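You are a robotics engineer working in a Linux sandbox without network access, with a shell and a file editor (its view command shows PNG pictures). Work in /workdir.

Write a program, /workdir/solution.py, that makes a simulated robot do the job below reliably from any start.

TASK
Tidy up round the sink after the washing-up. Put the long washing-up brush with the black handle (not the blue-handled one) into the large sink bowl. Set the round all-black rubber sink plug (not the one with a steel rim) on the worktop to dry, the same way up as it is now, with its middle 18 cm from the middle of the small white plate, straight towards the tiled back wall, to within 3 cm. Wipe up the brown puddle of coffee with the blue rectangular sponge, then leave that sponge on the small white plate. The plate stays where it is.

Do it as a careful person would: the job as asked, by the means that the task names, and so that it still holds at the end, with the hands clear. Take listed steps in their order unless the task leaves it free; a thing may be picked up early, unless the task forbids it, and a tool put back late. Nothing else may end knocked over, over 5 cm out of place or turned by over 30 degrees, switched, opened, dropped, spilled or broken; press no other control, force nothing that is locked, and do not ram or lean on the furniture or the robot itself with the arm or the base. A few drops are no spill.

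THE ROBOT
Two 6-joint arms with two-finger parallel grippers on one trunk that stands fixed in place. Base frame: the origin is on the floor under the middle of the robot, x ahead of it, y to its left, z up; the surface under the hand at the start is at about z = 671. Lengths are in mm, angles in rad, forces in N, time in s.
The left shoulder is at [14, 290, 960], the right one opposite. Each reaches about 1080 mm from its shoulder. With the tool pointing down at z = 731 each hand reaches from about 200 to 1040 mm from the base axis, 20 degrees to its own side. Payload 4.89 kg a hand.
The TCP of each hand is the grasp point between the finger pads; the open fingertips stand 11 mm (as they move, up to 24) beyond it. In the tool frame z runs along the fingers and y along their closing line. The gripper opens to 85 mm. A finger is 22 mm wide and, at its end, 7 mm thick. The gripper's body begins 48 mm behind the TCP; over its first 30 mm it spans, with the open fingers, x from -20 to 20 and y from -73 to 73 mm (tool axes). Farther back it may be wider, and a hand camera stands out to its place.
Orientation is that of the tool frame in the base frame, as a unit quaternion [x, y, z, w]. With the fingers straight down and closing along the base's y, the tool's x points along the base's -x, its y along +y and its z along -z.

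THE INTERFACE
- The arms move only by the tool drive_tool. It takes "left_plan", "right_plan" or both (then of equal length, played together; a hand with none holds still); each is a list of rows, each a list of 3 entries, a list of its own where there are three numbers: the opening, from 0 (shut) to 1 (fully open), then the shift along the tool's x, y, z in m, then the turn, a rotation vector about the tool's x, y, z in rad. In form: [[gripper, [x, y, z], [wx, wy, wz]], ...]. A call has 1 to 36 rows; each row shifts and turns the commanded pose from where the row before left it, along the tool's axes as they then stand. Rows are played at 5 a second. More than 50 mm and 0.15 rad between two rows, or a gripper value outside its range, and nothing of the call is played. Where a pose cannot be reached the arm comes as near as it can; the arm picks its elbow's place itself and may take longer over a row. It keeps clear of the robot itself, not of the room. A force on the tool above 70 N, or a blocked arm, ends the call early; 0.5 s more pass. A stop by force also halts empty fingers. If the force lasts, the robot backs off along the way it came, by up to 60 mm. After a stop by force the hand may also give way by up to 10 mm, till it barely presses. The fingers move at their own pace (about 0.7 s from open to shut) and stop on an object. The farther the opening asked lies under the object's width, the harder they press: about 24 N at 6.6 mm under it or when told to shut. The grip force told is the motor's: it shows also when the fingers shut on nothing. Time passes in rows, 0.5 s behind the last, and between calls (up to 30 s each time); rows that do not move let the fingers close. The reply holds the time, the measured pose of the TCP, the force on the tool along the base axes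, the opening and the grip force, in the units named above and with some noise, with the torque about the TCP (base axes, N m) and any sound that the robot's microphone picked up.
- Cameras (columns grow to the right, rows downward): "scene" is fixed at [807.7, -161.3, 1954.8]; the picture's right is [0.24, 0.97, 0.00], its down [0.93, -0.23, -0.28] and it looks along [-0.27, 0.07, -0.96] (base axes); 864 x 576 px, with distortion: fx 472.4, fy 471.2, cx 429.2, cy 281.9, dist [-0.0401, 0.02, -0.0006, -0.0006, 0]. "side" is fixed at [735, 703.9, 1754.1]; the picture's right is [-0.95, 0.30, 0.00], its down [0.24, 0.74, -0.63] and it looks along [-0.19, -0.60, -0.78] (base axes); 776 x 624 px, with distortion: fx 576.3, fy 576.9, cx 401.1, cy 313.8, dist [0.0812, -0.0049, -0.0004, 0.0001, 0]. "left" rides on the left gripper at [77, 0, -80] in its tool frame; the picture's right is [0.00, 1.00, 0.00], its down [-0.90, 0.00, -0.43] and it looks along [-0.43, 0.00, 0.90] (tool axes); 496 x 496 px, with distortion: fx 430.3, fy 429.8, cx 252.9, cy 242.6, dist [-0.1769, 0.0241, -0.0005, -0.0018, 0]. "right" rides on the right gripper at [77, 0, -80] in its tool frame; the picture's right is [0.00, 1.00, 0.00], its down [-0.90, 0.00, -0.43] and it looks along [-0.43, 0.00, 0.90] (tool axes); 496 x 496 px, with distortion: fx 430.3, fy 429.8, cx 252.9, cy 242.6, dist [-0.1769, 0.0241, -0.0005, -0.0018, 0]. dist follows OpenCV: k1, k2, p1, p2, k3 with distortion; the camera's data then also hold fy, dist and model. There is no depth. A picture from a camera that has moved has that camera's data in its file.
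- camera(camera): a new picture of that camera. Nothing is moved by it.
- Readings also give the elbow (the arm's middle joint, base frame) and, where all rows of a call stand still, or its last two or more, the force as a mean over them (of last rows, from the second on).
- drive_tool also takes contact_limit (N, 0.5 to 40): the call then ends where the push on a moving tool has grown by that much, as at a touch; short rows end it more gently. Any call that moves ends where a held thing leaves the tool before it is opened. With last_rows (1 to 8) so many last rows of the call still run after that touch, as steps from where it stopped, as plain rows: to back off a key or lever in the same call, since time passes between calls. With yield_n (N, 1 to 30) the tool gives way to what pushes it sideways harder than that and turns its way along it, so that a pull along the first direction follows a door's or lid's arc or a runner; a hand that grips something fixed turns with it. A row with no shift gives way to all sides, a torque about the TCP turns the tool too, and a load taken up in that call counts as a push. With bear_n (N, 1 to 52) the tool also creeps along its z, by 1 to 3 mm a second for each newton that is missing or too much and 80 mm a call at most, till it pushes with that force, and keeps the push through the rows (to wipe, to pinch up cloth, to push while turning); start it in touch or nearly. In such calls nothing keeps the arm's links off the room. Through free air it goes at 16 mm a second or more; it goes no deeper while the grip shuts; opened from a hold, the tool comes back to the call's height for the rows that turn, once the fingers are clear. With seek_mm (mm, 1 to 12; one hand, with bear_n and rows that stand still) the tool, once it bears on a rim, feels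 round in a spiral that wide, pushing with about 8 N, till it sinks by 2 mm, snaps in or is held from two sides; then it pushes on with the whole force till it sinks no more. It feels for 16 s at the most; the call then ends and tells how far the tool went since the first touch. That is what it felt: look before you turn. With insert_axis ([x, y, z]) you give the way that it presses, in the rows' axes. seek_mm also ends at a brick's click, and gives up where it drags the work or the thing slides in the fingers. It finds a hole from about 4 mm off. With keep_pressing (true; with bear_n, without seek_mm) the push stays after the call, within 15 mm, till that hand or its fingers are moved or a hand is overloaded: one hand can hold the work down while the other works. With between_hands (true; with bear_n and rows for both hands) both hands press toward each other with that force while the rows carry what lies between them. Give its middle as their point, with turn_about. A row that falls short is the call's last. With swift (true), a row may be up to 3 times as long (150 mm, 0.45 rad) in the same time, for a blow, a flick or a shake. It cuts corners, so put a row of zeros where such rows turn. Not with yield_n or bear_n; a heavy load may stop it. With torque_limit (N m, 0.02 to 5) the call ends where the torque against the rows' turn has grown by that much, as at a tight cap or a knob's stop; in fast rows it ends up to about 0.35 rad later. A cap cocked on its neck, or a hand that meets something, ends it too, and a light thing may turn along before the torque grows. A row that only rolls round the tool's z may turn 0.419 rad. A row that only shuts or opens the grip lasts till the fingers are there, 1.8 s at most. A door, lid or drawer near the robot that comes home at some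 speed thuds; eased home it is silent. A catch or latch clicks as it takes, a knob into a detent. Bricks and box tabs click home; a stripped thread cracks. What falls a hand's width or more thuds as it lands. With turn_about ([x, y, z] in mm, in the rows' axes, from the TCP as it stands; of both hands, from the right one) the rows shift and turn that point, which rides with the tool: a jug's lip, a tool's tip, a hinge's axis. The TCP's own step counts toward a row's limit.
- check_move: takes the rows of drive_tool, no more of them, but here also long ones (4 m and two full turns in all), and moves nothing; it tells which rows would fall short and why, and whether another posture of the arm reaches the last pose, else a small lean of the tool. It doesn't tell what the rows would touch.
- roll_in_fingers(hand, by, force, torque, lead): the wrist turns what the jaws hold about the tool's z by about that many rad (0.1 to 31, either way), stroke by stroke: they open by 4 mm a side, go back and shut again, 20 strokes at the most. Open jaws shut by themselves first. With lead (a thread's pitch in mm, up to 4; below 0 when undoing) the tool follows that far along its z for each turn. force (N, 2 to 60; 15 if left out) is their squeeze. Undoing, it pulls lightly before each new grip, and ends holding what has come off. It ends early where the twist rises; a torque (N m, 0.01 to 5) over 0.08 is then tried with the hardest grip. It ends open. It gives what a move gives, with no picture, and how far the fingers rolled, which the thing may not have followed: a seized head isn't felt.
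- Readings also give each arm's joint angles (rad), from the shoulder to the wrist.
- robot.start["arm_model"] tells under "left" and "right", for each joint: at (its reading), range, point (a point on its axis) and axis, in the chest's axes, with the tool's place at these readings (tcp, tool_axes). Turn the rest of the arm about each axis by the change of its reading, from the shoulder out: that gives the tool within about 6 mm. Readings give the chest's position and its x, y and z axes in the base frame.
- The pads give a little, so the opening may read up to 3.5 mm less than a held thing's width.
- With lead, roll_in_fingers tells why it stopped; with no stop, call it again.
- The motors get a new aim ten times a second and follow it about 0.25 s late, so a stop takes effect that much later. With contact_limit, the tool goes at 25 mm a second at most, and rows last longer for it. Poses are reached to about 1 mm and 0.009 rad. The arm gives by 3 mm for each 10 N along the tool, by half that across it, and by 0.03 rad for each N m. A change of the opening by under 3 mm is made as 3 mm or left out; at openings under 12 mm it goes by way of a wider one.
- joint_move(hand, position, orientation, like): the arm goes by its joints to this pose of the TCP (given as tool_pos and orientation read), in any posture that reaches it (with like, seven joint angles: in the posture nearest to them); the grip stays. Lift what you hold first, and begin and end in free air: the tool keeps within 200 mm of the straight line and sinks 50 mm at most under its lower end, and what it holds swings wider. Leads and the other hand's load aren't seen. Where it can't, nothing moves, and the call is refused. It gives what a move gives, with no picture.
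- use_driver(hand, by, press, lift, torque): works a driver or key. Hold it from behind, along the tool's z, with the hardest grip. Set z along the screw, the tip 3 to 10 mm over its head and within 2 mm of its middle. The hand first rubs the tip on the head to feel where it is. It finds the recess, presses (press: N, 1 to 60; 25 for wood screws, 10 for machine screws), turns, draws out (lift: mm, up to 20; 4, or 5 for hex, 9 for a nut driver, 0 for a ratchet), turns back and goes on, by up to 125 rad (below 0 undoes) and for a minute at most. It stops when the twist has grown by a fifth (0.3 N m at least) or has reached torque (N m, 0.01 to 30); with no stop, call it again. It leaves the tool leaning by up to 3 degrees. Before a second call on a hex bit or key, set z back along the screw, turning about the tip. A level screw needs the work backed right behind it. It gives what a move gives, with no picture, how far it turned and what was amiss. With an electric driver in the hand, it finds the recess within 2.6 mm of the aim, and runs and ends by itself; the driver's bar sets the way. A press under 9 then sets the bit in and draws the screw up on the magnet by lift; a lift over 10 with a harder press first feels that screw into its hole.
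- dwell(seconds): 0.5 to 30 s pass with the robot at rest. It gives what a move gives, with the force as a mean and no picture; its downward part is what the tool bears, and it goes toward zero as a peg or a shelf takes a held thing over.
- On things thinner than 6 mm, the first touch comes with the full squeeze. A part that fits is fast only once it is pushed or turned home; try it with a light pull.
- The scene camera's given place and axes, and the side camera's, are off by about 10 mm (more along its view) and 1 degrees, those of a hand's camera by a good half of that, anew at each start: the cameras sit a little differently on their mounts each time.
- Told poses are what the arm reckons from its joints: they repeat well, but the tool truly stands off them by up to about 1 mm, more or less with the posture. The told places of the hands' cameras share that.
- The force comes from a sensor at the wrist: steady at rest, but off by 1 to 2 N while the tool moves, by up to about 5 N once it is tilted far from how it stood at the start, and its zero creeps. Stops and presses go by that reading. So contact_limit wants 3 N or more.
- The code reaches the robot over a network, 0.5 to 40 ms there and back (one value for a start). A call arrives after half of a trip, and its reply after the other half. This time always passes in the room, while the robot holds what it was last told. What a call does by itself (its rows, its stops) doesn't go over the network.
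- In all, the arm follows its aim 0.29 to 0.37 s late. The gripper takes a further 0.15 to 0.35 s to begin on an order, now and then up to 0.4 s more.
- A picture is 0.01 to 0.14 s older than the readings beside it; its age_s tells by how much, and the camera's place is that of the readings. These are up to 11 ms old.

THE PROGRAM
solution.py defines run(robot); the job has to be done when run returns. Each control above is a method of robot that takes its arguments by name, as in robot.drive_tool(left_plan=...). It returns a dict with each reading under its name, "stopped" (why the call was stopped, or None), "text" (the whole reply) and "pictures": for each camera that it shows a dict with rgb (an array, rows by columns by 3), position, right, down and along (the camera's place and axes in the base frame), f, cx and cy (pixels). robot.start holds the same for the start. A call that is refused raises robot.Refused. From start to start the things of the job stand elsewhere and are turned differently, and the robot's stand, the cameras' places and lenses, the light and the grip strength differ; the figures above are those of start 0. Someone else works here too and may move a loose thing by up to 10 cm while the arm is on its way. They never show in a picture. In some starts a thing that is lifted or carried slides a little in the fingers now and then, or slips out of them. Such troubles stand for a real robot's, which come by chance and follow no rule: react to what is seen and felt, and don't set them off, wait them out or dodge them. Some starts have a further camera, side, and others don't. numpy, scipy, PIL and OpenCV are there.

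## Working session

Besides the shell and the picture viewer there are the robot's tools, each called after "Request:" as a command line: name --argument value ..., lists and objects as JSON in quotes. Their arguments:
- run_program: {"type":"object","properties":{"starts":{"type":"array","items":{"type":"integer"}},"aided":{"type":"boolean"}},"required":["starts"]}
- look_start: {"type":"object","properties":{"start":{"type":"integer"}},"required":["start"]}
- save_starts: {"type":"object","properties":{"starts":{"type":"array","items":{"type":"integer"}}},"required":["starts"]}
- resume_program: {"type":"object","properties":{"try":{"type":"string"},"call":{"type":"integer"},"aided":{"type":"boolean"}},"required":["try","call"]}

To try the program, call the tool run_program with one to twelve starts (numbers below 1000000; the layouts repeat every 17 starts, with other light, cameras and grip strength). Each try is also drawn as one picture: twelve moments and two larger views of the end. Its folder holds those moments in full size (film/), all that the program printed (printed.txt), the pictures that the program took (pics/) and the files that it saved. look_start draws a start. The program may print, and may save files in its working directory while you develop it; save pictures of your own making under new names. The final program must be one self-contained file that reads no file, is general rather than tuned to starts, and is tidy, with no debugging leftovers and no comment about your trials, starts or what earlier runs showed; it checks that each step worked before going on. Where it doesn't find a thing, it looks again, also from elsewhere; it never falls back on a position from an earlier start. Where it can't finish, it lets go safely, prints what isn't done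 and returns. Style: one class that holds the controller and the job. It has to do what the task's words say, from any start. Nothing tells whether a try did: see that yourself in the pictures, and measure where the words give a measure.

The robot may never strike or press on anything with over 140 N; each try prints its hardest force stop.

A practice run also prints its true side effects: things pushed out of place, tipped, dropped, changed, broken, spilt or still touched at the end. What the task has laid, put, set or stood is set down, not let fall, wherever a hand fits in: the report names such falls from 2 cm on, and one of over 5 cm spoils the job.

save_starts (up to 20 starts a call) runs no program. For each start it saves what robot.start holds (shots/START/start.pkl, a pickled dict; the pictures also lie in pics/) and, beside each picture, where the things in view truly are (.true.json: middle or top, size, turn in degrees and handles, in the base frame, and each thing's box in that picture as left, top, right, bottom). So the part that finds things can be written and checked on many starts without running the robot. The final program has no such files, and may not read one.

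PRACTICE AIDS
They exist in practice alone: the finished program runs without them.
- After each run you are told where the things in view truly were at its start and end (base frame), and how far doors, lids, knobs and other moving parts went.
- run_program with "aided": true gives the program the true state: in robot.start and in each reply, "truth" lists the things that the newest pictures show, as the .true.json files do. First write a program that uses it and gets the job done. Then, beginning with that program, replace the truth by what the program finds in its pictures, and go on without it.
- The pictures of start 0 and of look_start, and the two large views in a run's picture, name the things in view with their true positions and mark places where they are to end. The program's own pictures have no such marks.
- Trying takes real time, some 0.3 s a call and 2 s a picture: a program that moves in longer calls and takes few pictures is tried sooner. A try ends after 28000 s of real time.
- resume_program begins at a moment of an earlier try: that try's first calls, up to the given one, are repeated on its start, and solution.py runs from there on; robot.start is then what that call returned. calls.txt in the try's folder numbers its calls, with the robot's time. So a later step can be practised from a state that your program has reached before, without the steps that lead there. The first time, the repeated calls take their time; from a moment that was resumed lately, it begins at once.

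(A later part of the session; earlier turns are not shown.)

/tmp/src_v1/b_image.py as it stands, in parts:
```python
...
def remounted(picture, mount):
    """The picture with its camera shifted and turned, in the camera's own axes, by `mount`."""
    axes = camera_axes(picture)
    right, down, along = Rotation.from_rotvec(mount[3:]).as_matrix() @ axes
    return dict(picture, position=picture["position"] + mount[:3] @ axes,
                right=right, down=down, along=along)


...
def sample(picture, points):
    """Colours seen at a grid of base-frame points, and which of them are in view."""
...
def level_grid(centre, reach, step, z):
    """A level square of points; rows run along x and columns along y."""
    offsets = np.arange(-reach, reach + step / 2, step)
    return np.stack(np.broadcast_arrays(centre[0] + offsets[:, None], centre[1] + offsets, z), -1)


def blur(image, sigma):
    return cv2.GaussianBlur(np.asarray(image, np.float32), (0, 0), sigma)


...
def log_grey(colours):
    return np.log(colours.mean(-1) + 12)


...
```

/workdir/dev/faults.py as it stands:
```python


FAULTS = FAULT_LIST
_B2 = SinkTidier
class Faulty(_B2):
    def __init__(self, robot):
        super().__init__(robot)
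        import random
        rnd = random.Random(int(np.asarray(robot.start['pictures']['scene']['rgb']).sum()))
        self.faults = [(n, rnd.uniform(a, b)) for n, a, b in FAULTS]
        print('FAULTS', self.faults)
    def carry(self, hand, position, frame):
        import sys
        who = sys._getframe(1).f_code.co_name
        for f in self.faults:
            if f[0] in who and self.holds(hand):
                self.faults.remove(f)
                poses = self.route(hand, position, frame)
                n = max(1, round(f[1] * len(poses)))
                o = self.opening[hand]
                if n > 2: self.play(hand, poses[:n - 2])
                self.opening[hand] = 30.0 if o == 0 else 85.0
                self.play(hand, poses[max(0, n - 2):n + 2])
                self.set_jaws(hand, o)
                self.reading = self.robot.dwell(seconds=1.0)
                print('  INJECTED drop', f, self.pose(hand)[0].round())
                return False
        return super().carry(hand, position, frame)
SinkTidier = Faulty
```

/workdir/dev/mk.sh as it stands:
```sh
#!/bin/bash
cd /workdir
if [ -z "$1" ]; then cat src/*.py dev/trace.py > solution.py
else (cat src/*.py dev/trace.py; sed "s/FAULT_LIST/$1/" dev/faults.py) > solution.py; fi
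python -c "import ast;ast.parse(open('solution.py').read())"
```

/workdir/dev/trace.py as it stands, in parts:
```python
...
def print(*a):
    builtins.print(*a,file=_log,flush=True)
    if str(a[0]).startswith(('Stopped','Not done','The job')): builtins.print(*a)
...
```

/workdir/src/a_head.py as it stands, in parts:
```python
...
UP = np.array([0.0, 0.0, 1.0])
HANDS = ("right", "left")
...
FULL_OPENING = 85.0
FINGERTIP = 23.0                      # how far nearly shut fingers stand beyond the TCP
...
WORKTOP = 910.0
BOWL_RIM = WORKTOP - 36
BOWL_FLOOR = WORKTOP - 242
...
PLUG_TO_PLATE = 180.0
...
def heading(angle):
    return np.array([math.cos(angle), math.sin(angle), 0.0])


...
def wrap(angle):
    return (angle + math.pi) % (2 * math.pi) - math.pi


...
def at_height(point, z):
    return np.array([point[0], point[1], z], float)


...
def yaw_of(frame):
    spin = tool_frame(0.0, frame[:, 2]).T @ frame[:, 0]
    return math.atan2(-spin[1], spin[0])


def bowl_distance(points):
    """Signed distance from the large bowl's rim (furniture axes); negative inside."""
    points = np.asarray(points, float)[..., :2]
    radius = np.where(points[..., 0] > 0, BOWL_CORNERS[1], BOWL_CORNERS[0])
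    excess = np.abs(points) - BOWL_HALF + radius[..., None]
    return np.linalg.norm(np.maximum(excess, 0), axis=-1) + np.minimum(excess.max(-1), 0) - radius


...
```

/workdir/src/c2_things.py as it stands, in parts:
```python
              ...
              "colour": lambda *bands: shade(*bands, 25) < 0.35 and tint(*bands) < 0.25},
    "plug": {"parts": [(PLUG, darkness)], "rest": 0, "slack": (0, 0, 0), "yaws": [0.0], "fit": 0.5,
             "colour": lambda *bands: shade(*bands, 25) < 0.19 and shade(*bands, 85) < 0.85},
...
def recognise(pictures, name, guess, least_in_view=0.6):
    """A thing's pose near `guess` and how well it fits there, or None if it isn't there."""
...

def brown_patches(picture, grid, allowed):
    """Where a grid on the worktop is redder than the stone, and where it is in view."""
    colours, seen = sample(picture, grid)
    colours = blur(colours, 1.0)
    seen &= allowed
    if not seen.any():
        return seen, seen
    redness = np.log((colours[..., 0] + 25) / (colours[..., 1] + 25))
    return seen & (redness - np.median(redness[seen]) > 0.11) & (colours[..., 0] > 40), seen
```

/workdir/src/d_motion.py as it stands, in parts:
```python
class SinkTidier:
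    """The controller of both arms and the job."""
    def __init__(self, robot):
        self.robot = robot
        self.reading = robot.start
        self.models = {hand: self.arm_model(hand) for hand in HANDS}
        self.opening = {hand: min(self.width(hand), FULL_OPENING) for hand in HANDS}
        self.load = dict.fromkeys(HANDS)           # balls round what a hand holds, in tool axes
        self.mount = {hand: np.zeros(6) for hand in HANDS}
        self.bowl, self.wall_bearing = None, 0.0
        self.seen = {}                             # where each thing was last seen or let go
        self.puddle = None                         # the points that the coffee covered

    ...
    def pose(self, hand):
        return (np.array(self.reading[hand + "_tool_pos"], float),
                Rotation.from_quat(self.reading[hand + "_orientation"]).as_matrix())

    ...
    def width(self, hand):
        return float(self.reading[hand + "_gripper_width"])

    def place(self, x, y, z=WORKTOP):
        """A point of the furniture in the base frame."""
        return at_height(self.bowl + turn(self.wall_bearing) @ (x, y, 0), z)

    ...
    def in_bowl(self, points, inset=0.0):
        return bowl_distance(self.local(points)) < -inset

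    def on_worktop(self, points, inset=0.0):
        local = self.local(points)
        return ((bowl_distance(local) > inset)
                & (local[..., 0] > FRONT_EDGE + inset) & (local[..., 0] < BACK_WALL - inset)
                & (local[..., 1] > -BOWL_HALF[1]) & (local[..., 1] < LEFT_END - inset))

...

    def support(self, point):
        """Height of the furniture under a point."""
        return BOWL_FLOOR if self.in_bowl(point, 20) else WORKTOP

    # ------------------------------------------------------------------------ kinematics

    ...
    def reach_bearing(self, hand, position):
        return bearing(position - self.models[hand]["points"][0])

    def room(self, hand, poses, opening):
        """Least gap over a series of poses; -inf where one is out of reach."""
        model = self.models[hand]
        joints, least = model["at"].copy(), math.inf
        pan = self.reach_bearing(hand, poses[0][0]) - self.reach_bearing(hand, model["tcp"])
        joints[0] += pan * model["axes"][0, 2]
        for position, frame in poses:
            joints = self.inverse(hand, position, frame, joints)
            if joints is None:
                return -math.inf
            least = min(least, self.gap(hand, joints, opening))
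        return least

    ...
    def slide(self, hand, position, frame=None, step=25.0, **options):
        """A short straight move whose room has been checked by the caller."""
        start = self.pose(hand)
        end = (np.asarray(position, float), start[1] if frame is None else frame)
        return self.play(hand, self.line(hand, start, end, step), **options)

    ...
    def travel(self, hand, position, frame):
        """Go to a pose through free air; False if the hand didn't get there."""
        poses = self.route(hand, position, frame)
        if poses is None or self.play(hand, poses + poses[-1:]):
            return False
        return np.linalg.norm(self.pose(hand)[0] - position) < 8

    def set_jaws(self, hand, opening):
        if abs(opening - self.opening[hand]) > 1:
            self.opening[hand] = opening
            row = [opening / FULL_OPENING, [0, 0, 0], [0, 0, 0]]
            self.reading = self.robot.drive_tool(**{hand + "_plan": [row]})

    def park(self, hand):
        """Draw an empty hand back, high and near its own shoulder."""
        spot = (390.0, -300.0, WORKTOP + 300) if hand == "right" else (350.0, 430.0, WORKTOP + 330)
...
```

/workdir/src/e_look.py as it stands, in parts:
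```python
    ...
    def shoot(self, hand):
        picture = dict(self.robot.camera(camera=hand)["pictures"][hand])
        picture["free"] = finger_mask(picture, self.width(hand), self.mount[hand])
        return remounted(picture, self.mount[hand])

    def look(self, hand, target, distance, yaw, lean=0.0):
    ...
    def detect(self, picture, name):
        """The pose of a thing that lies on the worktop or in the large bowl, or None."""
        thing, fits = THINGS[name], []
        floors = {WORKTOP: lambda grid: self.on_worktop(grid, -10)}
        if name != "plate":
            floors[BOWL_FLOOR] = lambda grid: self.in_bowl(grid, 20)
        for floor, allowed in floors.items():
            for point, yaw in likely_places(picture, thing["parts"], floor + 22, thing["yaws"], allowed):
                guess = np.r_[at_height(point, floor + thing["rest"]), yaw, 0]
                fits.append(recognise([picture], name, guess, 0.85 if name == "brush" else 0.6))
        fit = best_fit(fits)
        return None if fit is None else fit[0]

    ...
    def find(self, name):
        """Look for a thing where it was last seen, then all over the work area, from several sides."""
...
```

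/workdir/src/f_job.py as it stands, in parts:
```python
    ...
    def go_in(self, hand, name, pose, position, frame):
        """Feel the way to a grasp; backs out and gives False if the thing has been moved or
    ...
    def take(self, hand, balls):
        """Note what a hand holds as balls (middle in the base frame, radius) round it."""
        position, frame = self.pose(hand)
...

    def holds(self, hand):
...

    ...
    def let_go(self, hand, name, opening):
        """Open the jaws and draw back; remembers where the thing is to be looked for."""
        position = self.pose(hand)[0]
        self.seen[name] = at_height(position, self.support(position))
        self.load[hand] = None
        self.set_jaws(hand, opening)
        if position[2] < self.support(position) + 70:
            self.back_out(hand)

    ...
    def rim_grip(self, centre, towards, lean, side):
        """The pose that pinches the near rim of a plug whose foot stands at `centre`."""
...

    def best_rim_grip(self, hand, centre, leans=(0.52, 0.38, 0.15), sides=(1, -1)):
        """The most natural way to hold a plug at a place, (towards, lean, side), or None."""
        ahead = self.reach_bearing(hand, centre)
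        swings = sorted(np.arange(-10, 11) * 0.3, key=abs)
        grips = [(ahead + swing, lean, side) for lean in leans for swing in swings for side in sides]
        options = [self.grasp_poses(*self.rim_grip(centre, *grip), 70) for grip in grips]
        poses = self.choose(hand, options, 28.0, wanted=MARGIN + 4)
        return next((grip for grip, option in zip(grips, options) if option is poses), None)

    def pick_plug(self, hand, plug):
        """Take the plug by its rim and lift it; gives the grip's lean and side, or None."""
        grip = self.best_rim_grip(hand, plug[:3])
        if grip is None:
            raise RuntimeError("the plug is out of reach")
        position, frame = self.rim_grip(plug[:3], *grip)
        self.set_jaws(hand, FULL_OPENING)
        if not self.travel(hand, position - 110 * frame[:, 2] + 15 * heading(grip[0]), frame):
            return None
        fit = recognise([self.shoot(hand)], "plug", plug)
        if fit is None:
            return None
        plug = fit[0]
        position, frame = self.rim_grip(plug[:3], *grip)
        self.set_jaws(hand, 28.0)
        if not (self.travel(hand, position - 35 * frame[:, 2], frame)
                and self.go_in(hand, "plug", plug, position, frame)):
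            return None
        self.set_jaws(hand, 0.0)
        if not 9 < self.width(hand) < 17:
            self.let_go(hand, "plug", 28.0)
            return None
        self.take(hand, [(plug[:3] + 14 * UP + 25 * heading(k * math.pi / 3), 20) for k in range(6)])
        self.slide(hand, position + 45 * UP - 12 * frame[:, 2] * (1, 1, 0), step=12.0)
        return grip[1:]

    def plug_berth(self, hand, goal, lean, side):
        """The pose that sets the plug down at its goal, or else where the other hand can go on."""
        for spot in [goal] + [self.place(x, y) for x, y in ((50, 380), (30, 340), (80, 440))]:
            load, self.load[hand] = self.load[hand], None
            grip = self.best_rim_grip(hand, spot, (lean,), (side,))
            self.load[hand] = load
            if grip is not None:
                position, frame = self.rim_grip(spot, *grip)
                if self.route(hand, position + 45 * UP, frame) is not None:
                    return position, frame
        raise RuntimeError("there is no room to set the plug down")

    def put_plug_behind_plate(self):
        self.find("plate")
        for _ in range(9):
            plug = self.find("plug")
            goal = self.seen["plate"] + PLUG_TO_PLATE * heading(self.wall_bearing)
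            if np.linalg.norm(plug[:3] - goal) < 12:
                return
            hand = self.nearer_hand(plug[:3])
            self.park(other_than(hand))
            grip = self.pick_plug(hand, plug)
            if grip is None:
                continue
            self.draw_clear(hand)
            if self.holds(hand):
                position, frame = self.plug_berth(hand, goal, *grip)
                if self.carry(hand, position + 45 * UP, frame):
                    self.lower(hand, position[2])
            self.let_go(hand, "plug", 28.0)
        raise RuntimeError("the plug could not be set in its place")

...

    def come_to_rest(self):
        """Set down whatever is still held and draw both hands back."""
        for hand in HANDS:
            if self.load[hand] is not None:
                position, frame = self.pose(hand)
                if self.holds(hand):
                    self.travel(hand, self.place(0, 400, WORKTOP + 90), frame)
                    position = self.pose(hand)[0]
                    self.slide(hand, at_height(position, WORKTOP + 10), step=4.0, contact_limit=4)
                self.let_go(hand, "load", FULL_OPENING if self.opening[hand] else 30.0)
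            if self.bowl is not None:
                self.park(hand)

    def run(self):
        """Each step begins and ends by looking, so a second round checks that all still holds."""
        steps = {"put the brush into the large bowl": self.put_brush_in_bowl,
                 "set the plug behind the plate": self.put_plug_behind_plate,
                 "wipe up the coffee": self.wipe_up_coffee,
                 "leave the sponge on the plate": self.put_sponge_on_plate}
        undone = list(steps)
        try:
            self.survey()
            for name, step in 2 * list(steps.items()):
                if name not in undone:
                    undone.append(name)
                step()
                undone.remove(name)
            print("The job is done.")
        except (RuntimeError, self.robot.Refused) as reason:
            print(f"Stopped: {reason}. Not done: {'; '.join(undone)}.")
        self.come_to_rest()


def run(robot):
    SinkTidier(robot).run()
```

```bash
cd /workdir; python - <<'E'
import re
def sub(f,a,b):
    s=open(f).read(); assert s.count(a)==1,(f,a,s.count(a)); open(f,'w').write(s.replace(a,b))
sub('src/c2_things.py','"yaws": [0.0], "fit": 0.5,','"yaws": [0.0], "fit": 0.42,')
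sub('src/c2_things.py','''def brown_patches(''','''def shows_dome(picture, plug):
    """Whether a plug shows its glossy domed underside instead of the even floor of its cup."""
    grid = level_grid(plug, 14, 1.5, plug[2] + 16)
    grey = blur(log_grey(sample(picture, grid)[0]), 1.5)
    return np.ptp(np.percentile(grey, (5, 95))) > 0.6


def brown_patches(''')
sub('src/d_motion.py','''    def support(self, point):
        """Height of the furniture under a point."""
        return BOWL_FLOOR if self.in_bowl(point, 20) else WORKTOP

''','')
sub('src/a_head.py','''def bowl_distance(''','''def support(point):
    """The level of what a thing at this point lies on."""
    return BOWL_FLOOR if point[2] < BOWL_RIM else WORKTOP


def bowl_distance(''')
s=open('src/f_job.py').read().replace('self.support(','support('); open('src/f_job.py','w').write(s)
sub('src/e_look.py','self.on_worktop(grid, -10)','self.on_worktop(grid, -50 if name == "brush" else -10)')
sub('src/f_job.py','''        self.seen[name] = at_height(position, support(position))
        self.load[hand] = None
        self.set_jaws(hand, opening)
        if position[2] < support(position) + 70:
''','''        self.seen[name] = at_height(position, BOWL_FLOOR if self.in_bowl(position, 20) else WORKTOP)
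        self.load[hand] = None
        self.set_jaws(hand, opening)
        if position[2] < support(position) + 70:
''')
s=open('src/f_job.py').read()
a=s.index('    def pick_plug('); b=s.index('    def plug_berth(')
s=s[:a]+'''    def close_in_on_plug(self, hand, plug, grip):
        """Bring the fingers astride the rim of a plug on the worktop, by close views."""
        position, frame = self.rim_grip(plug[:3], *grip)
        self.set_jaws(hand, FULL_OPENING)
        if not self.travel(hand, position - 110 * frame[:, 2] + 15 * heading(grip[0]), frame):
            return False
        fit = recognise([self.shoot(hand)], "plug", plug)
        if fit is None:
            return False
        position, frame = self.rim_grip(fit[0][:3], *grip)
        self.set_jaws(hand, 28.0)
        return (self.travel(hand, position - 35 * frame[:, 2], frame)
                and self.go_in(hand, "plug", fit[0], position, frame))

    def feel_for_plug(self, hand, plug, grip):
        """Bring the fingers astride the rim of a plug on the bowl's curved, shaded floor, by touch."""
        position, frame = self.rim_grip(plug[:3], *grip)
        self.set_jaws(hand, 42.0)
        if not self.travel(hand, position - 55 * frame[:, 2], frame):
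            return False
        self.slide(hand, position + 25 * frame[:, 2], frame, step=4.0, contact_limit=4)
        self.slide(hand, self.pose(hand)[0] - 8 * frame[:, 2])
        return True

    def pick_plug(self, hand, plug):
        """Take the plug by its rim and lift it; gives the grip's lean and side, or None."""
        if support(plug) == WORKTOP:
            approach, leans = self.close_in_on_plug, (0.52, 0.38, 0.15)
        else:
            approach, leans = self.feel_for_plug, (0.3, 0.45, 0.1)
        grip = self.best_rim_grip(hand, plug[:3], leans)
        if grip is None:
            raise RuntimeError("the plug is out of reach")
        if not approach(hand, plug, grip):
            return None
        self.set_jaws(hand, 0.0)
        if not 8 < self.width(hand) < 18:
            self.let_go(hand, "plug", 28.0)
            return None
        position, frame = self.pose(hand)
        middle = position + FINGERTIP * frame[:, 2] + 33 * heading(grip[0])
        self.take(hand, [(middle + 25 * heading(k * math.pi / 3), 20) for k in range(6)])
        self.slide(hand, position + 45 * UP - 12 * frame[:, 2] * (1, 1, 0), step=12.0)
        return grip[1:]

'''+s[b:]
s=s.replace('def best_rim_grip(self, hand, centre, leans=(0.52, 0.38, 0.15), sides=(1, -1)):','def best_rim_grip(self, hand, centre, leans, sides=(1, -1)):')
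s=s.replace('''        for _ in range(9):
            plug = self.find("plug")
            goal = self.seen["plate"] + PLUG_TO_PLATE * heading(self.wall_bearing)
            if np.linalg.norm(plug[:3] - goal) < 12:
                return
''','''        for _ in range(12):
            plug = self.find("plug")
            goal = self.seen["plate"] + PLUG_TO_PLATE * heading(self.wall_bearing)
            if np.linalg.norm(plug[:3] - goal) < 12:
                if shows_dome(self.last_picture, plug):
                    raise RuntimeError("the plug lies upside down")
                return
''')
a=s.index('    def come_to_rest(')
s=s[:a]+'''    def come_to_rest(self):
        """Set down whatever is still held and draw both hands back."""
        for hand in HANDS:
            if self.load[hand] is not None:
                if self.holds(hand):
                    self.travel(hand, self.place(0, 400, WORKTOP + 90), self.pose(hand)[1])
                    position = self.pose(hand)[0]
                    floor = BOWL_FLOOR if self.in_bowl(position) else WORKTOP
                    self.slide(hand, at_height(position, floor + 10), step=4.0, contact_limit=4)
                self.let_go(hand, "load", FULL_OPENING if self.opening[hand] else 30.0)
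            self.park(hand)

    def attempt(self, step):
        """Carry out a step; gives what stopped it, or None."""
        try:
            step()
        except (RuntimeError, self.robot.Refused) as reason:
            return str(reason)
        return None

    def run(self):
        """Each step begins and ends by looking, so a second round checks that all still holds."""
        steps = {"put the brush into the large bowl": self.put_brush_in_bowl,
                 "set the plug behind the plate": self.put_plug_behind_plate,
                 "wipe up the coffee": self.wipe_up_coffee,
                 "leave the sponge on the plate": self.put_sponge_on_plate}
        troubles = dict.fromkeys(steps, self.attempt(self.survey))
        if not any(troubles.values()):
            for name, step in 2 * list(steps.items()):
                troubles[name] = self.attempt(step)
                if troubles[name]:
                    self.attempt(self.come_to_rest)
            self.attempt(self.come_to_rest)
        undone = [f"{name} ({trouble})" for name, trouble in troubles.items() if trouble]
        print(f"Not done: {'; '.join(undone)}." if undone else "The job is done.")


def run(robot):
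    SinkTidier(robot).run()
'''
open('src/f_job.py','w').write(s)
sub('src/e_look.py','''        return remounted(picture, self.mount[hand])
''','''        self.last_picture = remounted(picture, self.mount[hand])
        return self.last_picture
''')
sub('src/d_motion.py','''        self.seen = {} ''','''        self.last_picture = None
        self.seen = {} ''')
E
cat /tmp/t4.py; time python /tmp/t4.py plug '01[01]_start[12][017]' 2>&1 | tail -25
```

```text
exec(open('/workdir/dev/load.py').read())
TN={'plug':'rubber stopper','plate':'side plate','sponge':'blue sponge','brush':'dish brush'}
names=sys.argv[1].split(',')
for name in names:
  E=[];n=0
  for r in runs(sys.argv[2] if len(sys.argv)>2 else '0*'):
    for p in shots(r):
        if not p['cal'] or p['load']: continue
        if name=='brush' and p['why'][0]!='look': continue
        s=tidier(p); n+=1
        if name=='coffee':
            f=s.detect_puddle(p); u=project(p,s.place(-111,300)); vis=(u>80).all() and (u<400).all()
            if f is not None: l=s.local(f); E.append([*l.min(0)[:2],*l.max(0)[:2]])
            if f is None and vis: print('none',p['id'],p['why'][:3],round(p['clock']))
            continue
        t=tr(p,TN[name]); c=None if t is None else np.array(t['centre'])
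        if t and name=='brush': c=c+turn(math.radians(t['yaw']+90))@([8.2,-57,0])
        f=s.detect(p,name)
        if f is not None:
            if c is None or np.linalg.norm((f[:3]-c)[:2])>15: print('FALSE',name,p['id'],f.round(1),c)
            else: E.append(f[:3]-c)
        elif c is not None:
            u=project(p,c)
            if (u>70).all() and (u<426).all() and p['free'][int(u[1]),int(u[0])]: print('miss',name,p['id'],p['why'][0],u.round())
  E=np.array(E); print(name,n,'found',len(E),E.mean(0).round(1),E.std(0).round(1),E.min(0).round(),E.max(0).round())
FALSE plug 011_start17#21 [ 575.  -277.4  660.8   -0.     0. ] [ 594. -274.  688.]
FALSE plug 011_start17#25 [ 575.3 -278.   660.7    0.     0. ] [ 594. -274.  688.]
FALSE plug 011_start17#28 [ 575.  -277.9  660.5   -0.     0. ] [ 594. -274.  688.]
FALSE plug 011_start17#32 [ 574.7 -278.2  660.    -0.     0. ] [ 594. -274.  688.]
FALSE plug 011_start17#35 [ 574.9 -278.2  660.4   -0.     0. ] [ 594. -274.  688.]
FALSE plug 011_start17#38 [ 574.6 -278.6  660.     0.     0. ] [ 593. -274.  688.]
FALSE plug 011_start17#42 [ 574.6 -278.6  659.9    0.     0. ] [ 593. -275.  688.]
FALSE plug 011_start17#46 [ 574.6 -278.6  660.1   -0.     0. ] [ 593. -275.  688.]
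miss plug 011_start20#20 pick_plug [211. 203.]
miss plug 011_start20#24 look [ 93. 112.]
miss plug 011_start20#25 look [144. 274.]
miss plug 011_start20#27 pick_plug [221. 169.]
miss plug 011_start20#29 pick_plug [223. 167.]
miss plug 011_start20#33 look [ 94. 110.]
miss plug 011_start20#34 look [142. 274.]
miss plug 011_start20#36 pick_plug [225. 170.]
miss plug 011_start20#38 pick_plug [226. 183.]
miss plug 011_start20#40 look [404. 245.]
miss plug 011_start20#42 look [ 94. 109.]
miss plug 011_start20#43 look [145. 273.]
miss plug 011_start20#47 look [245. 325.]
miss plug 011_start20#49 pick_plug [210. 203.]
miss plug 011_start20#51 pick_plug [222. 184.]
miss plug 011_start20#53 pick_plug [223. 184.]
plug 209 found 118 [ -2.   -0.1 -16.6] [3.2 1.7 5.9] [-13.  -5. -30.] [ 3.  5. -7.]
real	0m49.519s
user	0m48.540s
sys	0m1.114s
```

```bash
cd /workdir; dev/mk.sh "[('put_plug',0.03,0.35)]"; (python /tmp/t4.py plug '00[789]*' > /tmp/t4.out 2>&1; python /tmp/t4.py plug '010*' >> /tmp/t4.out 2>&1) & 
```

```text
(no output)
```

Request:
run_program --starts '[17,18,19,20,21,22]' --aided true

```text
start 17: the program ran to its end; ended at 283 s after 153 calls; force stops 0; side effects: none; picture: runs/012_start17/film.png
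truly, at the start (base frame, mm): dish brush middle [883.0, -188.0, 937.0], turned -90.0 degrees; large sink bowl top [550.0, -316.0, 667.0], turned -90.0 degrees; rubber stopper middle [895.0, -389.0, 924.0], turned -90.0 degrees; left worktop top [550.0, 320.0, 910.0], turned -90.0 degrees; blue sponge middle [380.0, 0.0, 923.0]; side plate top [451.0, 221.0, 916.0], turned -90.0 degrees; side plate middle [451.0, 221.0, 920.0], turned -90.0 degrees; tap spout middle [765.0, -543.0, 1259.0], turned to 0.0 degrees (shut -42.0, open 42.0); lid middle [814.0, -36.0, 1039.0], turned -50.0 degrees; tap lever middle [844.0, -594.0, 1027.0], turned to 0.0 degrees (shut 0.0, open 28.0); tap heat control middle [845.0, -588.0, 997.0], turned to 0.0 degrees (shut 0.0, open 60.0); rinse aid bottle middle [814.0, -36.0, 977.0], turned -50.0 degrees
truly, at the end (base frame, mm): dish brush middle [553.0, -361.0, 692.0], turned -76.0 degrees; large sink bowl top [550.0, -316.0, 667.0], turned -90.0 degrees; rubber stopper middle [632.0, 221.0, 924.0], turned 157.0 degrees; left worktop top [550.0, 320.0, 910.0], turned -90.0 degrees; blue sponge middle [451.0, 219.0, 929.0]; side plate top [451.0, 221.0, 916.0], turned -90.0 degrees; side plate middle [451.0, 221.0, 920.0], turned -90.0 degrees; tap spout middle [765.0, -543.0, 1259.0], turned to 0.0 degrees (shut -42.0, open 42.0)
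truly, parts that move: tap spout turns from -42 (shut) to 42 (open) degrees: 0 at the start, 0 to 0 on the way, 0 at the end; tap lever turns from 0 (shut) to 28 (open) degrees: 0 at the start, 0 to 0 on the way, 0 at the end; tap heat control turns from 0 (shut) to 60 (open) degrees: 0 at the start, 0 to 0 on the way, 0 at the end; top drawer slides from 0 (shut) to 477 (open) mm: 0 at the start, 0 to 0 on the way, 0 at the end; left sink cupboard door turns from 0 (shut) to 108 (open) degrees: 0 at the start, 0 to 0 on the way, 0 at the end; second drawer slides from 0 (shut) to 477 (open) mm: 0 at the start, 0 to 0 on the way, 0 at the end
The job is done.

start 18: the program ran to its end; ended at 739 s after 326 calls; force stops 0; side effects: black stopper tipped; black stopper was dropped, not set down; picture: runs/012_start18/film.png
truly, at the start (base frame, mm): dish brush middle [933.0, -138.0, 937.0], turned -90.0 degrees; large sink bowl top [600.0, -266.0, 667.0], turned -90.0 degrees; rubber stopper middle [945.0, -339.0, 924.0], turned -90.0 degrees; left worktop top [600.0, 370.0, 910.0], turned -90.0 degrees; blue sponge middle [430.0, 50.0, 923.0]; side plate top [428.0, 221.0, 916.0], turned -90.0 degrees; side plate middle [428.0, 221.0, 920.0], turned -90.0 degrees; tap spout middle [815.0, -493.0, 1259.0], turned to 0.0 degrees (shut -42.0, open 42.0); lid middle [864.0, 14.0, 1039.0], turned -50.0 degrees
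truly, at the end (base frame, mm): dish brush middle [638.0, -280.0, 690.0], turned -88.0 degrees; large sink bowl top [600.0, -266.0, 667.0], turned -90.0 degrees; rubber stopper middle [559.0, -125.0, 682.0], turned -19.0 degrees; left worktop top [600.0, 370.0, 910.0], turned -90.0 degrees; blue sponge middle [428.0, 220.0, 929.0]; side plate top [428.0, 221.0, 916.0], turned -90.0 degrees; side plate middle [428.0, 221.0, 920.0], turned -90.0 degrees
truly, parts that move: tap spout turns from -42 (shut) to 42 (open) degrees: 0 at the start, 0 to 0 on the way, 0 at the end; tap lever turns from 0 (shut) to 28 (open) degrees: 0 at the start, 0 to 0 on the way, 0 at the end; tap heat control turns from 0 (shut) to 60 (open) degrees: 0 at the start, 0 to 0 on the way, 0 at the end; left sink cupboard door turns from 0 (shut) to 108 (open) degrees: 0 at the start, 0 to 0 on the way, 0 at the end
Not done: set the plug behind the plate (the plug could not be set in its place).

start 19: the program ran to its end; ended at 721 s after 338 calls; force stops 0; side effects: black stopper was dropped, not set down; picture: runs/012_start19/film.png
truly, at the start (base frame, mm): dish brush middle [833.0, -138.0, 937.0], turned -90.0 degrees; large sink bowl top [500.0, -266.0, 667.0], turned -90.0 degrees; rubber stopper middle [845.0, -339.0, 924.0], turned -90.0 degrees; left worktop top [500.0, 370.0, 910.0], turned -90.0 degrees; blue sponge middle [330.0, 50.0, 923.0]; side plate top [435.0, 317.0, 916.0], turned -90.0 degrees; side plate middle [435.0, 317.0, 920.0], turned -90.0 degrees; lid middle [764.0, 14.0, 1039.0], turned -50.0 degrees; tap spout middle [715.0, -493.0, 1259.0], turned to 0.0 degrees (shut -42.0, open 42.0); rinse aid bottle middle [764.0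, 14.0, 977.0], turned -50.0 degrees; kitchen roll middle [810.0, 570.0, 1025.0], turned -90.0 degrees; brush dish middle [821.0, -20.0, 922.0], turned -90.0 degrees; tap lever middle [794.0, -544.0, 1027.0], turned to 0.0 degrees (shut 0.0, open 28.0); tap heat control middle [795.0, -538.0, 997.0], turned to 0.0 degrees (shut 0.0, open 60.0); straw brush middle [857.0, -127.0, 913.0], turned -87.0 degrees
truly, at the end (base frame, mm): dish brush middle [529.0, -279.0, 691.0], turned -94.0 degrees; large sink bowl top [500.0, -266.0, 667.0], turned -90.0 degrees; rubber stopper middle [422.0, -106.0, 694.0], turned -161.0 degrees; left worktop top [500.0, 370.0, 910.0], turned -90.0 degrees; blue sponge middle [434.0, 317.0, 929.0]; side plate top [435.0, 317.0, 916.0], turned -90.0 degrees; side plate middle [435.0, 317.0, 920.0], turned -90.0 degrees; tap spout middle [715.0, -493.0, 1259.0], turned to 0.0 degrees (shut -42.0, open 42.0)
truly, parts that move: tap spout turns from -42 (shut) to 42 (open) degrees: 0 at the start, 0 to 0 on the way, 0 at the end; tap lever turns from 0 (shut) to 28 (open) degrees: 0 at the start, 0 to 0 on the way, 0 at the end; tap heat control turns from 0 (shut) to 60 (open) degrees: 0 at the start, 0 to 0 on the way, 0 at the end
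Not done: set the plug behind the plate (the plug could not be set in its place).

start 20: the program ran to its end; ended at 585 s after 346 calls; force stops 0; side effects: none; picture: runs/012_start20/film.png
truly, at the start (base frame, mm): dish brush middle [833.0, -188.0, 937.0], turned -90.0 degrees; large sink bowl top [500.0, -316.0, 667.0], turned -90.0 degrees; rubber stopper middle [845.0, -389.0, 924.0], turned -90.0 degrees; left worktop top [500.0, 320.0, 910.0], turned -90.0 degrees; blue sponge middle [330.0, 0.0, 923.0]; side plate top [526.0, 400.0, 916.0], turned -90.0 degrees; side plate middle [526.0, 400.0, 920.0], turned -90.0 degrees; lid middle [764.0, -36.0, 1039.0], turned -50.0 degrees; tap spout middle [715.0, -543.0, 1259.0], turned to 0.0 degrees (shut -42.0, open 42.0); rinse aid bottle middle [764.0, -36.0, 977.0], turned -50.0 degrees; brush dish middle [821.0, -70.0, 922.0], turned -90.0 degrees
truly, at the end (base frame, mm): dish brush middle [531.0, -280.0, 690.0], turned -79.0 degrees; large sink bowl top [500.0, -316.0, 667.0], turned -90.0 degrees; rubber stopper middle [633.0, 70.0, 924.0], turned -22.0 degrees; left worktop top [500.0, 320.0, 910.0], turned -90.0 degrees; blue sponge middle [526.0, 398.0, 929.0]; side plate top [526.0, 400.0, 916.0], turned -90.0 degrees; side plate middle [526.0, 400.0, 920.0], turned -90.0 degrees; tap spout middle [715.0, -543.0, 1259.0], turned to 0.0 degrees (shut -42.0, open 42.0)
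truly, parts that move: tap spout turns from -42 (shut) to 42 (open) degrees: 0 at the start, 0 to 0 on the way, 0 at the end; tap lever turns from 0 (shut) to 28 (open) degrees: 0 at the start, 0 to 0 on the way, 0 at the end; tap heat control turns from 0 (shut) to 60 (open) degrees: 0 at the start, 0 to 0 on the way, 0 at the end; left sink cupboard door turns from 0 (shut) to 108 (open) degrees: 0 at the start, 0 to 0 on the way, 0 at the end
Not done: set the plug behind the plate (the plug could not be set in its place).

start 21: the program ran to its end; ended at 196 s after 114 calls; force stops 0; side effects: black stopper was dropped, not set down; picture: runs/012_start21/film.png
truly, at the start (base frame, mm): dish brush middle [883.0, -138.0, 937.0], turned -90.0 degrees; large sink bowl top [550.0, -266.0, 667.0], turned -90.0 degrees; rubber stopper middle [895.0, -339.0, 924.0], turned -90.0 degrees; left worktop top [550.0, 370.0, 910.0], turned -90.0 degrees; blue sponge middle [380.0, 50.0, 923.0]; side plate top [506.0, 431.0, 916.0], turned -90.0 degrees; side plate middle [506.0, 431.0, 920.0], turned -90.0 degrees; kitchen roll middle [860.0, 570.0, 1025.0], turned -90.0 degrees; lid middle [814.0, 14.0, 1039.0], turned -50.0 degrees; rinse aid bottle middle [814.0, 14.0, 977.0], turned -50.0 degrees
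truly, at the end (base frame, mm): dish brush middle [562.0, -261.0, 690.0], turned -89.0 degrees; large sink bowl top [550.0, -266.0, 667.0], turned -90.0 degrees; rubber stopper middle [528.0, -415.0, 681.0], turned 172.0 degrees; left worktop top [550.0, 370.0, 910.0], turned -90.0 degrees; blue sponge middle [506.0, 429.0, 929.0]; side plate top [506.0, 431.0, 916.0], turned -90.0 degrees; side plate middle [506.0, 431.0, 920.0], turned -90.0 degrees; tap spout middle [765.0, -492.0, 1259.0], turned to 0.0 degrees (shut -42.0, open 42.0)
truly, parts that move: tap spout turns from -42 (shut) to 42 (open) degrees: 0 at the start, 0 to 0 on the way, 0 at the end; tap lever turns from 0 (shut) to 28 (open) degrees: 0 at the start, 0 to 0 on the way, 0 at the end; tap heat control turns from 0 (shut) to 60 (open) degrees: 0 at the start, 0 to 0 on the way, 0 at the end
Not done: set the plug behind the plate (the plug is out of reach).

start 22: the program ran to its end; ended at 665 s after 313 calls; force stops 0; side effects: black stopper tipped; black stopper was dropped, not set down; picture: runs/012_start22/film.png
truly, at the start (base frame, mm): dish brush middle [883.0, -138.0, 937.0], turned -90.0 degrees; large sink bowl top [550.0, -266.0, 667.0], turned -90.0 degrees; rubber stopper middle [895.0, -339.0, 924.0], turned -90.0 degrees; left worktop top [550.0, 370.0, 910.0], turned -90.0 degrees; blue sponge middle [380.0, 50.0, 923.0]; side plate top [456.0, 438.0, 916.0], turned -90.0 degrees; side plate middle [456.0, 438.0, 920.0], turned -90.0 degrees; tap spout middle [765.0, -493.0, 1259.0], turned to 0.0 degrees (shut -42.0, open 42.0); lid middle [814.0, 14.0, 1039.0], turned -50.0 degrees; kitchen roll middle [860.0, 570.0, 1025.0],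 turned -90.0 degrees; rinse aid bottle middle [814.0, 14.0, 977.0], turned -50.0 degrees
truly, at the end (base frame, mm): dish brush middle [532.0, -263.0, 691.0], turned -81.0 degrees; large sink bowl top [550.0, -266.0, 667.0], turned -90.0 degrees; rubber stopper middle [525.0, -150.0, 704.0], turned -75.0 degrees; left worktop top [550.0, 370.0, 910.0], turned -90.0 degrees; blue sponge middle [456.0, 437.0, 929.0]; side plate top [456.0, 438.0, 916.0], turned -90.0 degrees; side plate middle [456.0, 438.0, 920.0], turned -90.0 degrees; tap spout middle [765.0, -493.0, 1259.0], turned to 0.0 degrees (shut -42.0, open 42.0)
truly, parts that move: tap spout turns from -42 (shut) to 42 (open) degrees: 0 at the start, 0 to 0 on the way, 0 at the end; tap lever turns from 0 (shut) to 28 (open) degrees: 0 at the start, 0 to 0 on the way, 0 at the end; tap heat control turns from 0 (shut) to 60 (open) degrees: 0 at the start, 0 to 0 on the way, 0 at the end
Not done: set the plug behind the plate (the plug could not be set in its place).
```

```bash
cd /workdir; cat /tmp/t4.out | tail -8; for s in 20 19 18 22; do echo "== $s"; awk '/INJECTED drop \(.put_plug/{f=1} f' runs/012_start$s/trace.txt | grep -v "^  shot\|jaws .* 85" | sed 's/stopped in row/row/; s/err //; s/{.contact_limit.: /{/' | cut -c1-125 | head -13; done
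```

```text
plug 297 found 138 [ -0.5   0.3 -14. ] [0.8 0.7 0. ] [ -3.  -1. -14.] [  2.   2. -14.]
miss plug 010_start27#21 look [416. 309.]
plug 285 found 143 [ -0.5   0.2 -14. ] [1.1 0.9 0. ] [ -3.  -4. -14.] [  1.   3. -14.]
== 20
  INJECTED drop ('put_plug', 0.3025516562276641) [ 545.    0. 1031.]
  jaws right 28.0 -> 28.1 0.0
  112.1 r n=14 to [ 390 -300 1210] [ 1.8 -0.3  0.9] yaw 0 w 28.1 0.1 F [-0.2, 0.5, -0.4] gap 245   
   TRUTH dish brush [516.0, -283.0, 690.0] -84.0 4 [657.0, 723.0] t 112.1
   TRUTH rubber stopper [506.0, -391.0, 685.0] -159.0 17 [657.0, 713.0] t 112.1
  115.4 l n=13 to [ 507    1 1213] [ 0.4 -0.1  1.8] yaw 0 w 85.1 0.1 F [-0.3, 0.3, 0.0] gap 169   
  117.8 l n=6 to [ 359   56 1290] [ 0.4  0.7 -0.2] yaw 0 w 85.1 0.0 F [0.5, -0.2, 0.2] gap 208   
  120.6 l n=9 to [ 649  106 1290] [-0.1 -1.2  0.6] yaw 0 w 85.1 0.0 F [-0.7, 0.4, 0.2] gap 173   
  124.4 r n=5 to [ 278 -313 1290] [ 0.4  0.1 -0.1] yaw 0 w 85.1 0.1 F [0.2, 0.3, -0.6] gap 331   
  FOUND plug [ 504.93 -393.15  659.     -0.     -0.  ]
  128.1 l n=13 to [ 350  430 1240] [ 0.2 -0.4  0.9] yaw 0 w 85.1 0.0 F [0.2, -0.4, 0.3] gap 331   
  jaws right 42.0 -> 42.5 0.0
  135.1 r n=23 to [ 514 -338  747] [ 1.7 -1.4  0.7] yaw -10 w 42.5 0.1 F [-0.8, 0.6, 0.1] gap 51   
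== 19
  INJECTED drop ('put_plug', 0.16629570773108734) [ 601.  -82. 1023.]
  jaws right 28.0 -> 28.1 0.1
  115.2 r n=15 to [ 540  -81 1048] [ 0.8 -0.2  0.2] yaw 0 w 85.2 0.1 F [0.7, -0.1, -0.6] gap 138   
  FOUND plug [445.5  -97.96 659.     0.    -0.  ]
  jaws right 42.0 -> 42.0 0.0
  121.8 r n=19 to [ 478 -143  747] [ 0.2  0.2 -0.6] yaw 36 w 42.0 0.1 F [0.7, -0.1, -0.2] gap 39   
  125.3 r n=20 to [ 464 -124  671] [ 6.6 -6.5 28.9] yaw 36 w 42.0 0.0 F [1.7, 0.2, -0.4] gap 25 {4} STOP row 15 (right hand):
  126.2 r n=1 to [ 472 -133  708] [-0.4 -0.7 -0.1] yaw 36 w 42.0 0.1 F [0.2, 0.7, -0.6] gap 30   
  jaws right 0.0 -> 0.0 11.4
  jaws right 28.0 -> 28.1 0.2
  131.0 r n=3 to [ 484 -150  775] [ 0.2 -0.4 -0.3] yaw 36 w 28.1 0.1 F [0.7, 0.9, -1.0] gap 47   
  137.2 r n=18 to [ 411 -133 1048] [ 0.2 -1.1  0.3] yaw 0 w 85.2 0.1 F [0.0, 0.0, 0.1] gap 140   
  FOUND plug [440.59 -99.03 669.41  -0.     0.  ]
== 18
  INJECTED drop ('put_plug', 0.1304252934190801) [ 776. -166. 1006.]
  jaws right 28.0 -> 28.0 0.0
  117.5 r n=17 to [ 715 -165 1048] [ 0.4 -0.3  0.5] yaw 0 w 84.7 0.2 F [0.0, 0.3, -0.1] gap 98   
  119.4 r n=5 to [ 620 -261 1048] [-0.1  0.3  0.1] yaw 0 w 84.7 0.1 F [0.0, 0.3, 0.2] gap 121   
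  122.0 r n=8 to [ 788 -240 1270] [-0.1 -0.1 -0. ] yaw 0 w 84.7 0.0 F [-0.5, 0.6, 0.0] gap 106   
  125.4 r n=12 to [ 390 -300 1210] [ 0.7 -0.3 -1.9] yaw 0 w 84.7 0.0 F [0.4, 0.4, 0.2] gap 292   
  128.5 l n=12 to [ 684  182 1271] [ 0.2 -0.3 -0.7] yaw 0 w 85.0 0.0 F [0.4, -0.1, 0.3] gap 263   
  130.3 r n=4 to [ 380 -259 1290] [-0.3 -0.2 -0.1] yaw 0 w 84.7 0.2 F [-0.2, -0.1, -0.3] gap 333   
  FOUND plug [ 578.68 -122.17  662.39    0.      0.  ]
  134.1 l n=12 to [ 350  430 1240] [1.3 1.4 1.9] yaw 0 w 85.0 0.0 F [0.2, 0.6, 0.5] gap 332   
  jaws right 42.0 -> 42.0 0.0
  141.6 r n=26 to [ 603 -173  751] [-2.5  2.5 -0.5] yaw -154 w 42.0 0.1 F [0.1, 0.9, -0.4] gap 66   
  144.2 r n=53 to [ 593 -151  674] [  6.8 -16.2  64.4] yaw -154 w 42.0 0.3 F [0.7, 0.3, 0.2] gap 32 {4} STOP row 10 (right ha
== 22
  INJECTED drop ('put_plug', 0.15849376004245452) [ 648.  -62. 1023.]
  jaws right 28.0 -> 28.1 0.0
  118.7 r n=15 to [ 610  -62 1213] [ 0.7 -0.6  0.8] yaw 0 w 85.1 0.0 F [0.0, 0.8, 0.5] gap 221   
  FOUND plug [ 539.37 -159.97  667.29    0.      0.  ]
  jaws right 42.0 -> 42.3 0.0
  127.4 r n=27 to [ 563 -211  756] [-0.2 -1.9  0.8] yaw -156 w 42.3 0.1 F [-0.5, 0.6, 0.8] gap 55   
  132.2 r n=53 to [ 553 -189  679] [  6.7 -16.4  51.2] yaw -156 w 42.3 0.0 F [-0.7, 0.9, 0.2] gap 34 {4} STOP row 21 (right h
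   TRUTH dish brush [548.0, -265.0, 691.0] -83.0 1 [664.0, 717.0] t 132.2
   TRUTH rubber stopper [543.0, -157.0, 704.0] -73.0 136 [664.0, 745.0] t 132.2
  133.1 r n=1 to [ 560 -208  738] [ 0.2  0.5 -0.6] yaw -28 w 42.3 0.0 F [-0.4, 0.9, -0.5] gap 39   
  jaws right 0.0 -> 0.0 19.3
  jaws right 28.0 -> 28.1 0.0
  137.3 r n=3 to [ 569 -226  804] [-1.1 -0.3  0.1] yaw -28 w 28.1 0.1 F [-1.3, 1.2, -0.3] gap 74   
```

```bash
cd /workdir; python - <<'E'
def sub(f,a,b):
    s=open(f).read(); assert s.count(a)==1,(f,a,s.count(a)); open(f,'w').write(s.replace(a,b))
sub('src/d_motion.py','''        """Least gap over a series of poses; -inf where one is out of reach."""
''','''        """Least gap over a series of poses; -inf where one is out of reach or winds up the wrist."""
''')
sub('src/d_motion.py','''            if joints is None:
                return -math.inf
''','''            if joints is None or abs(wrap(yaw_of(frame) - self.reach_bearing(hand, position))) > 2.8:
                return -math.inf
''')
E
dev/mk.sh
```

```text
(no output)
```

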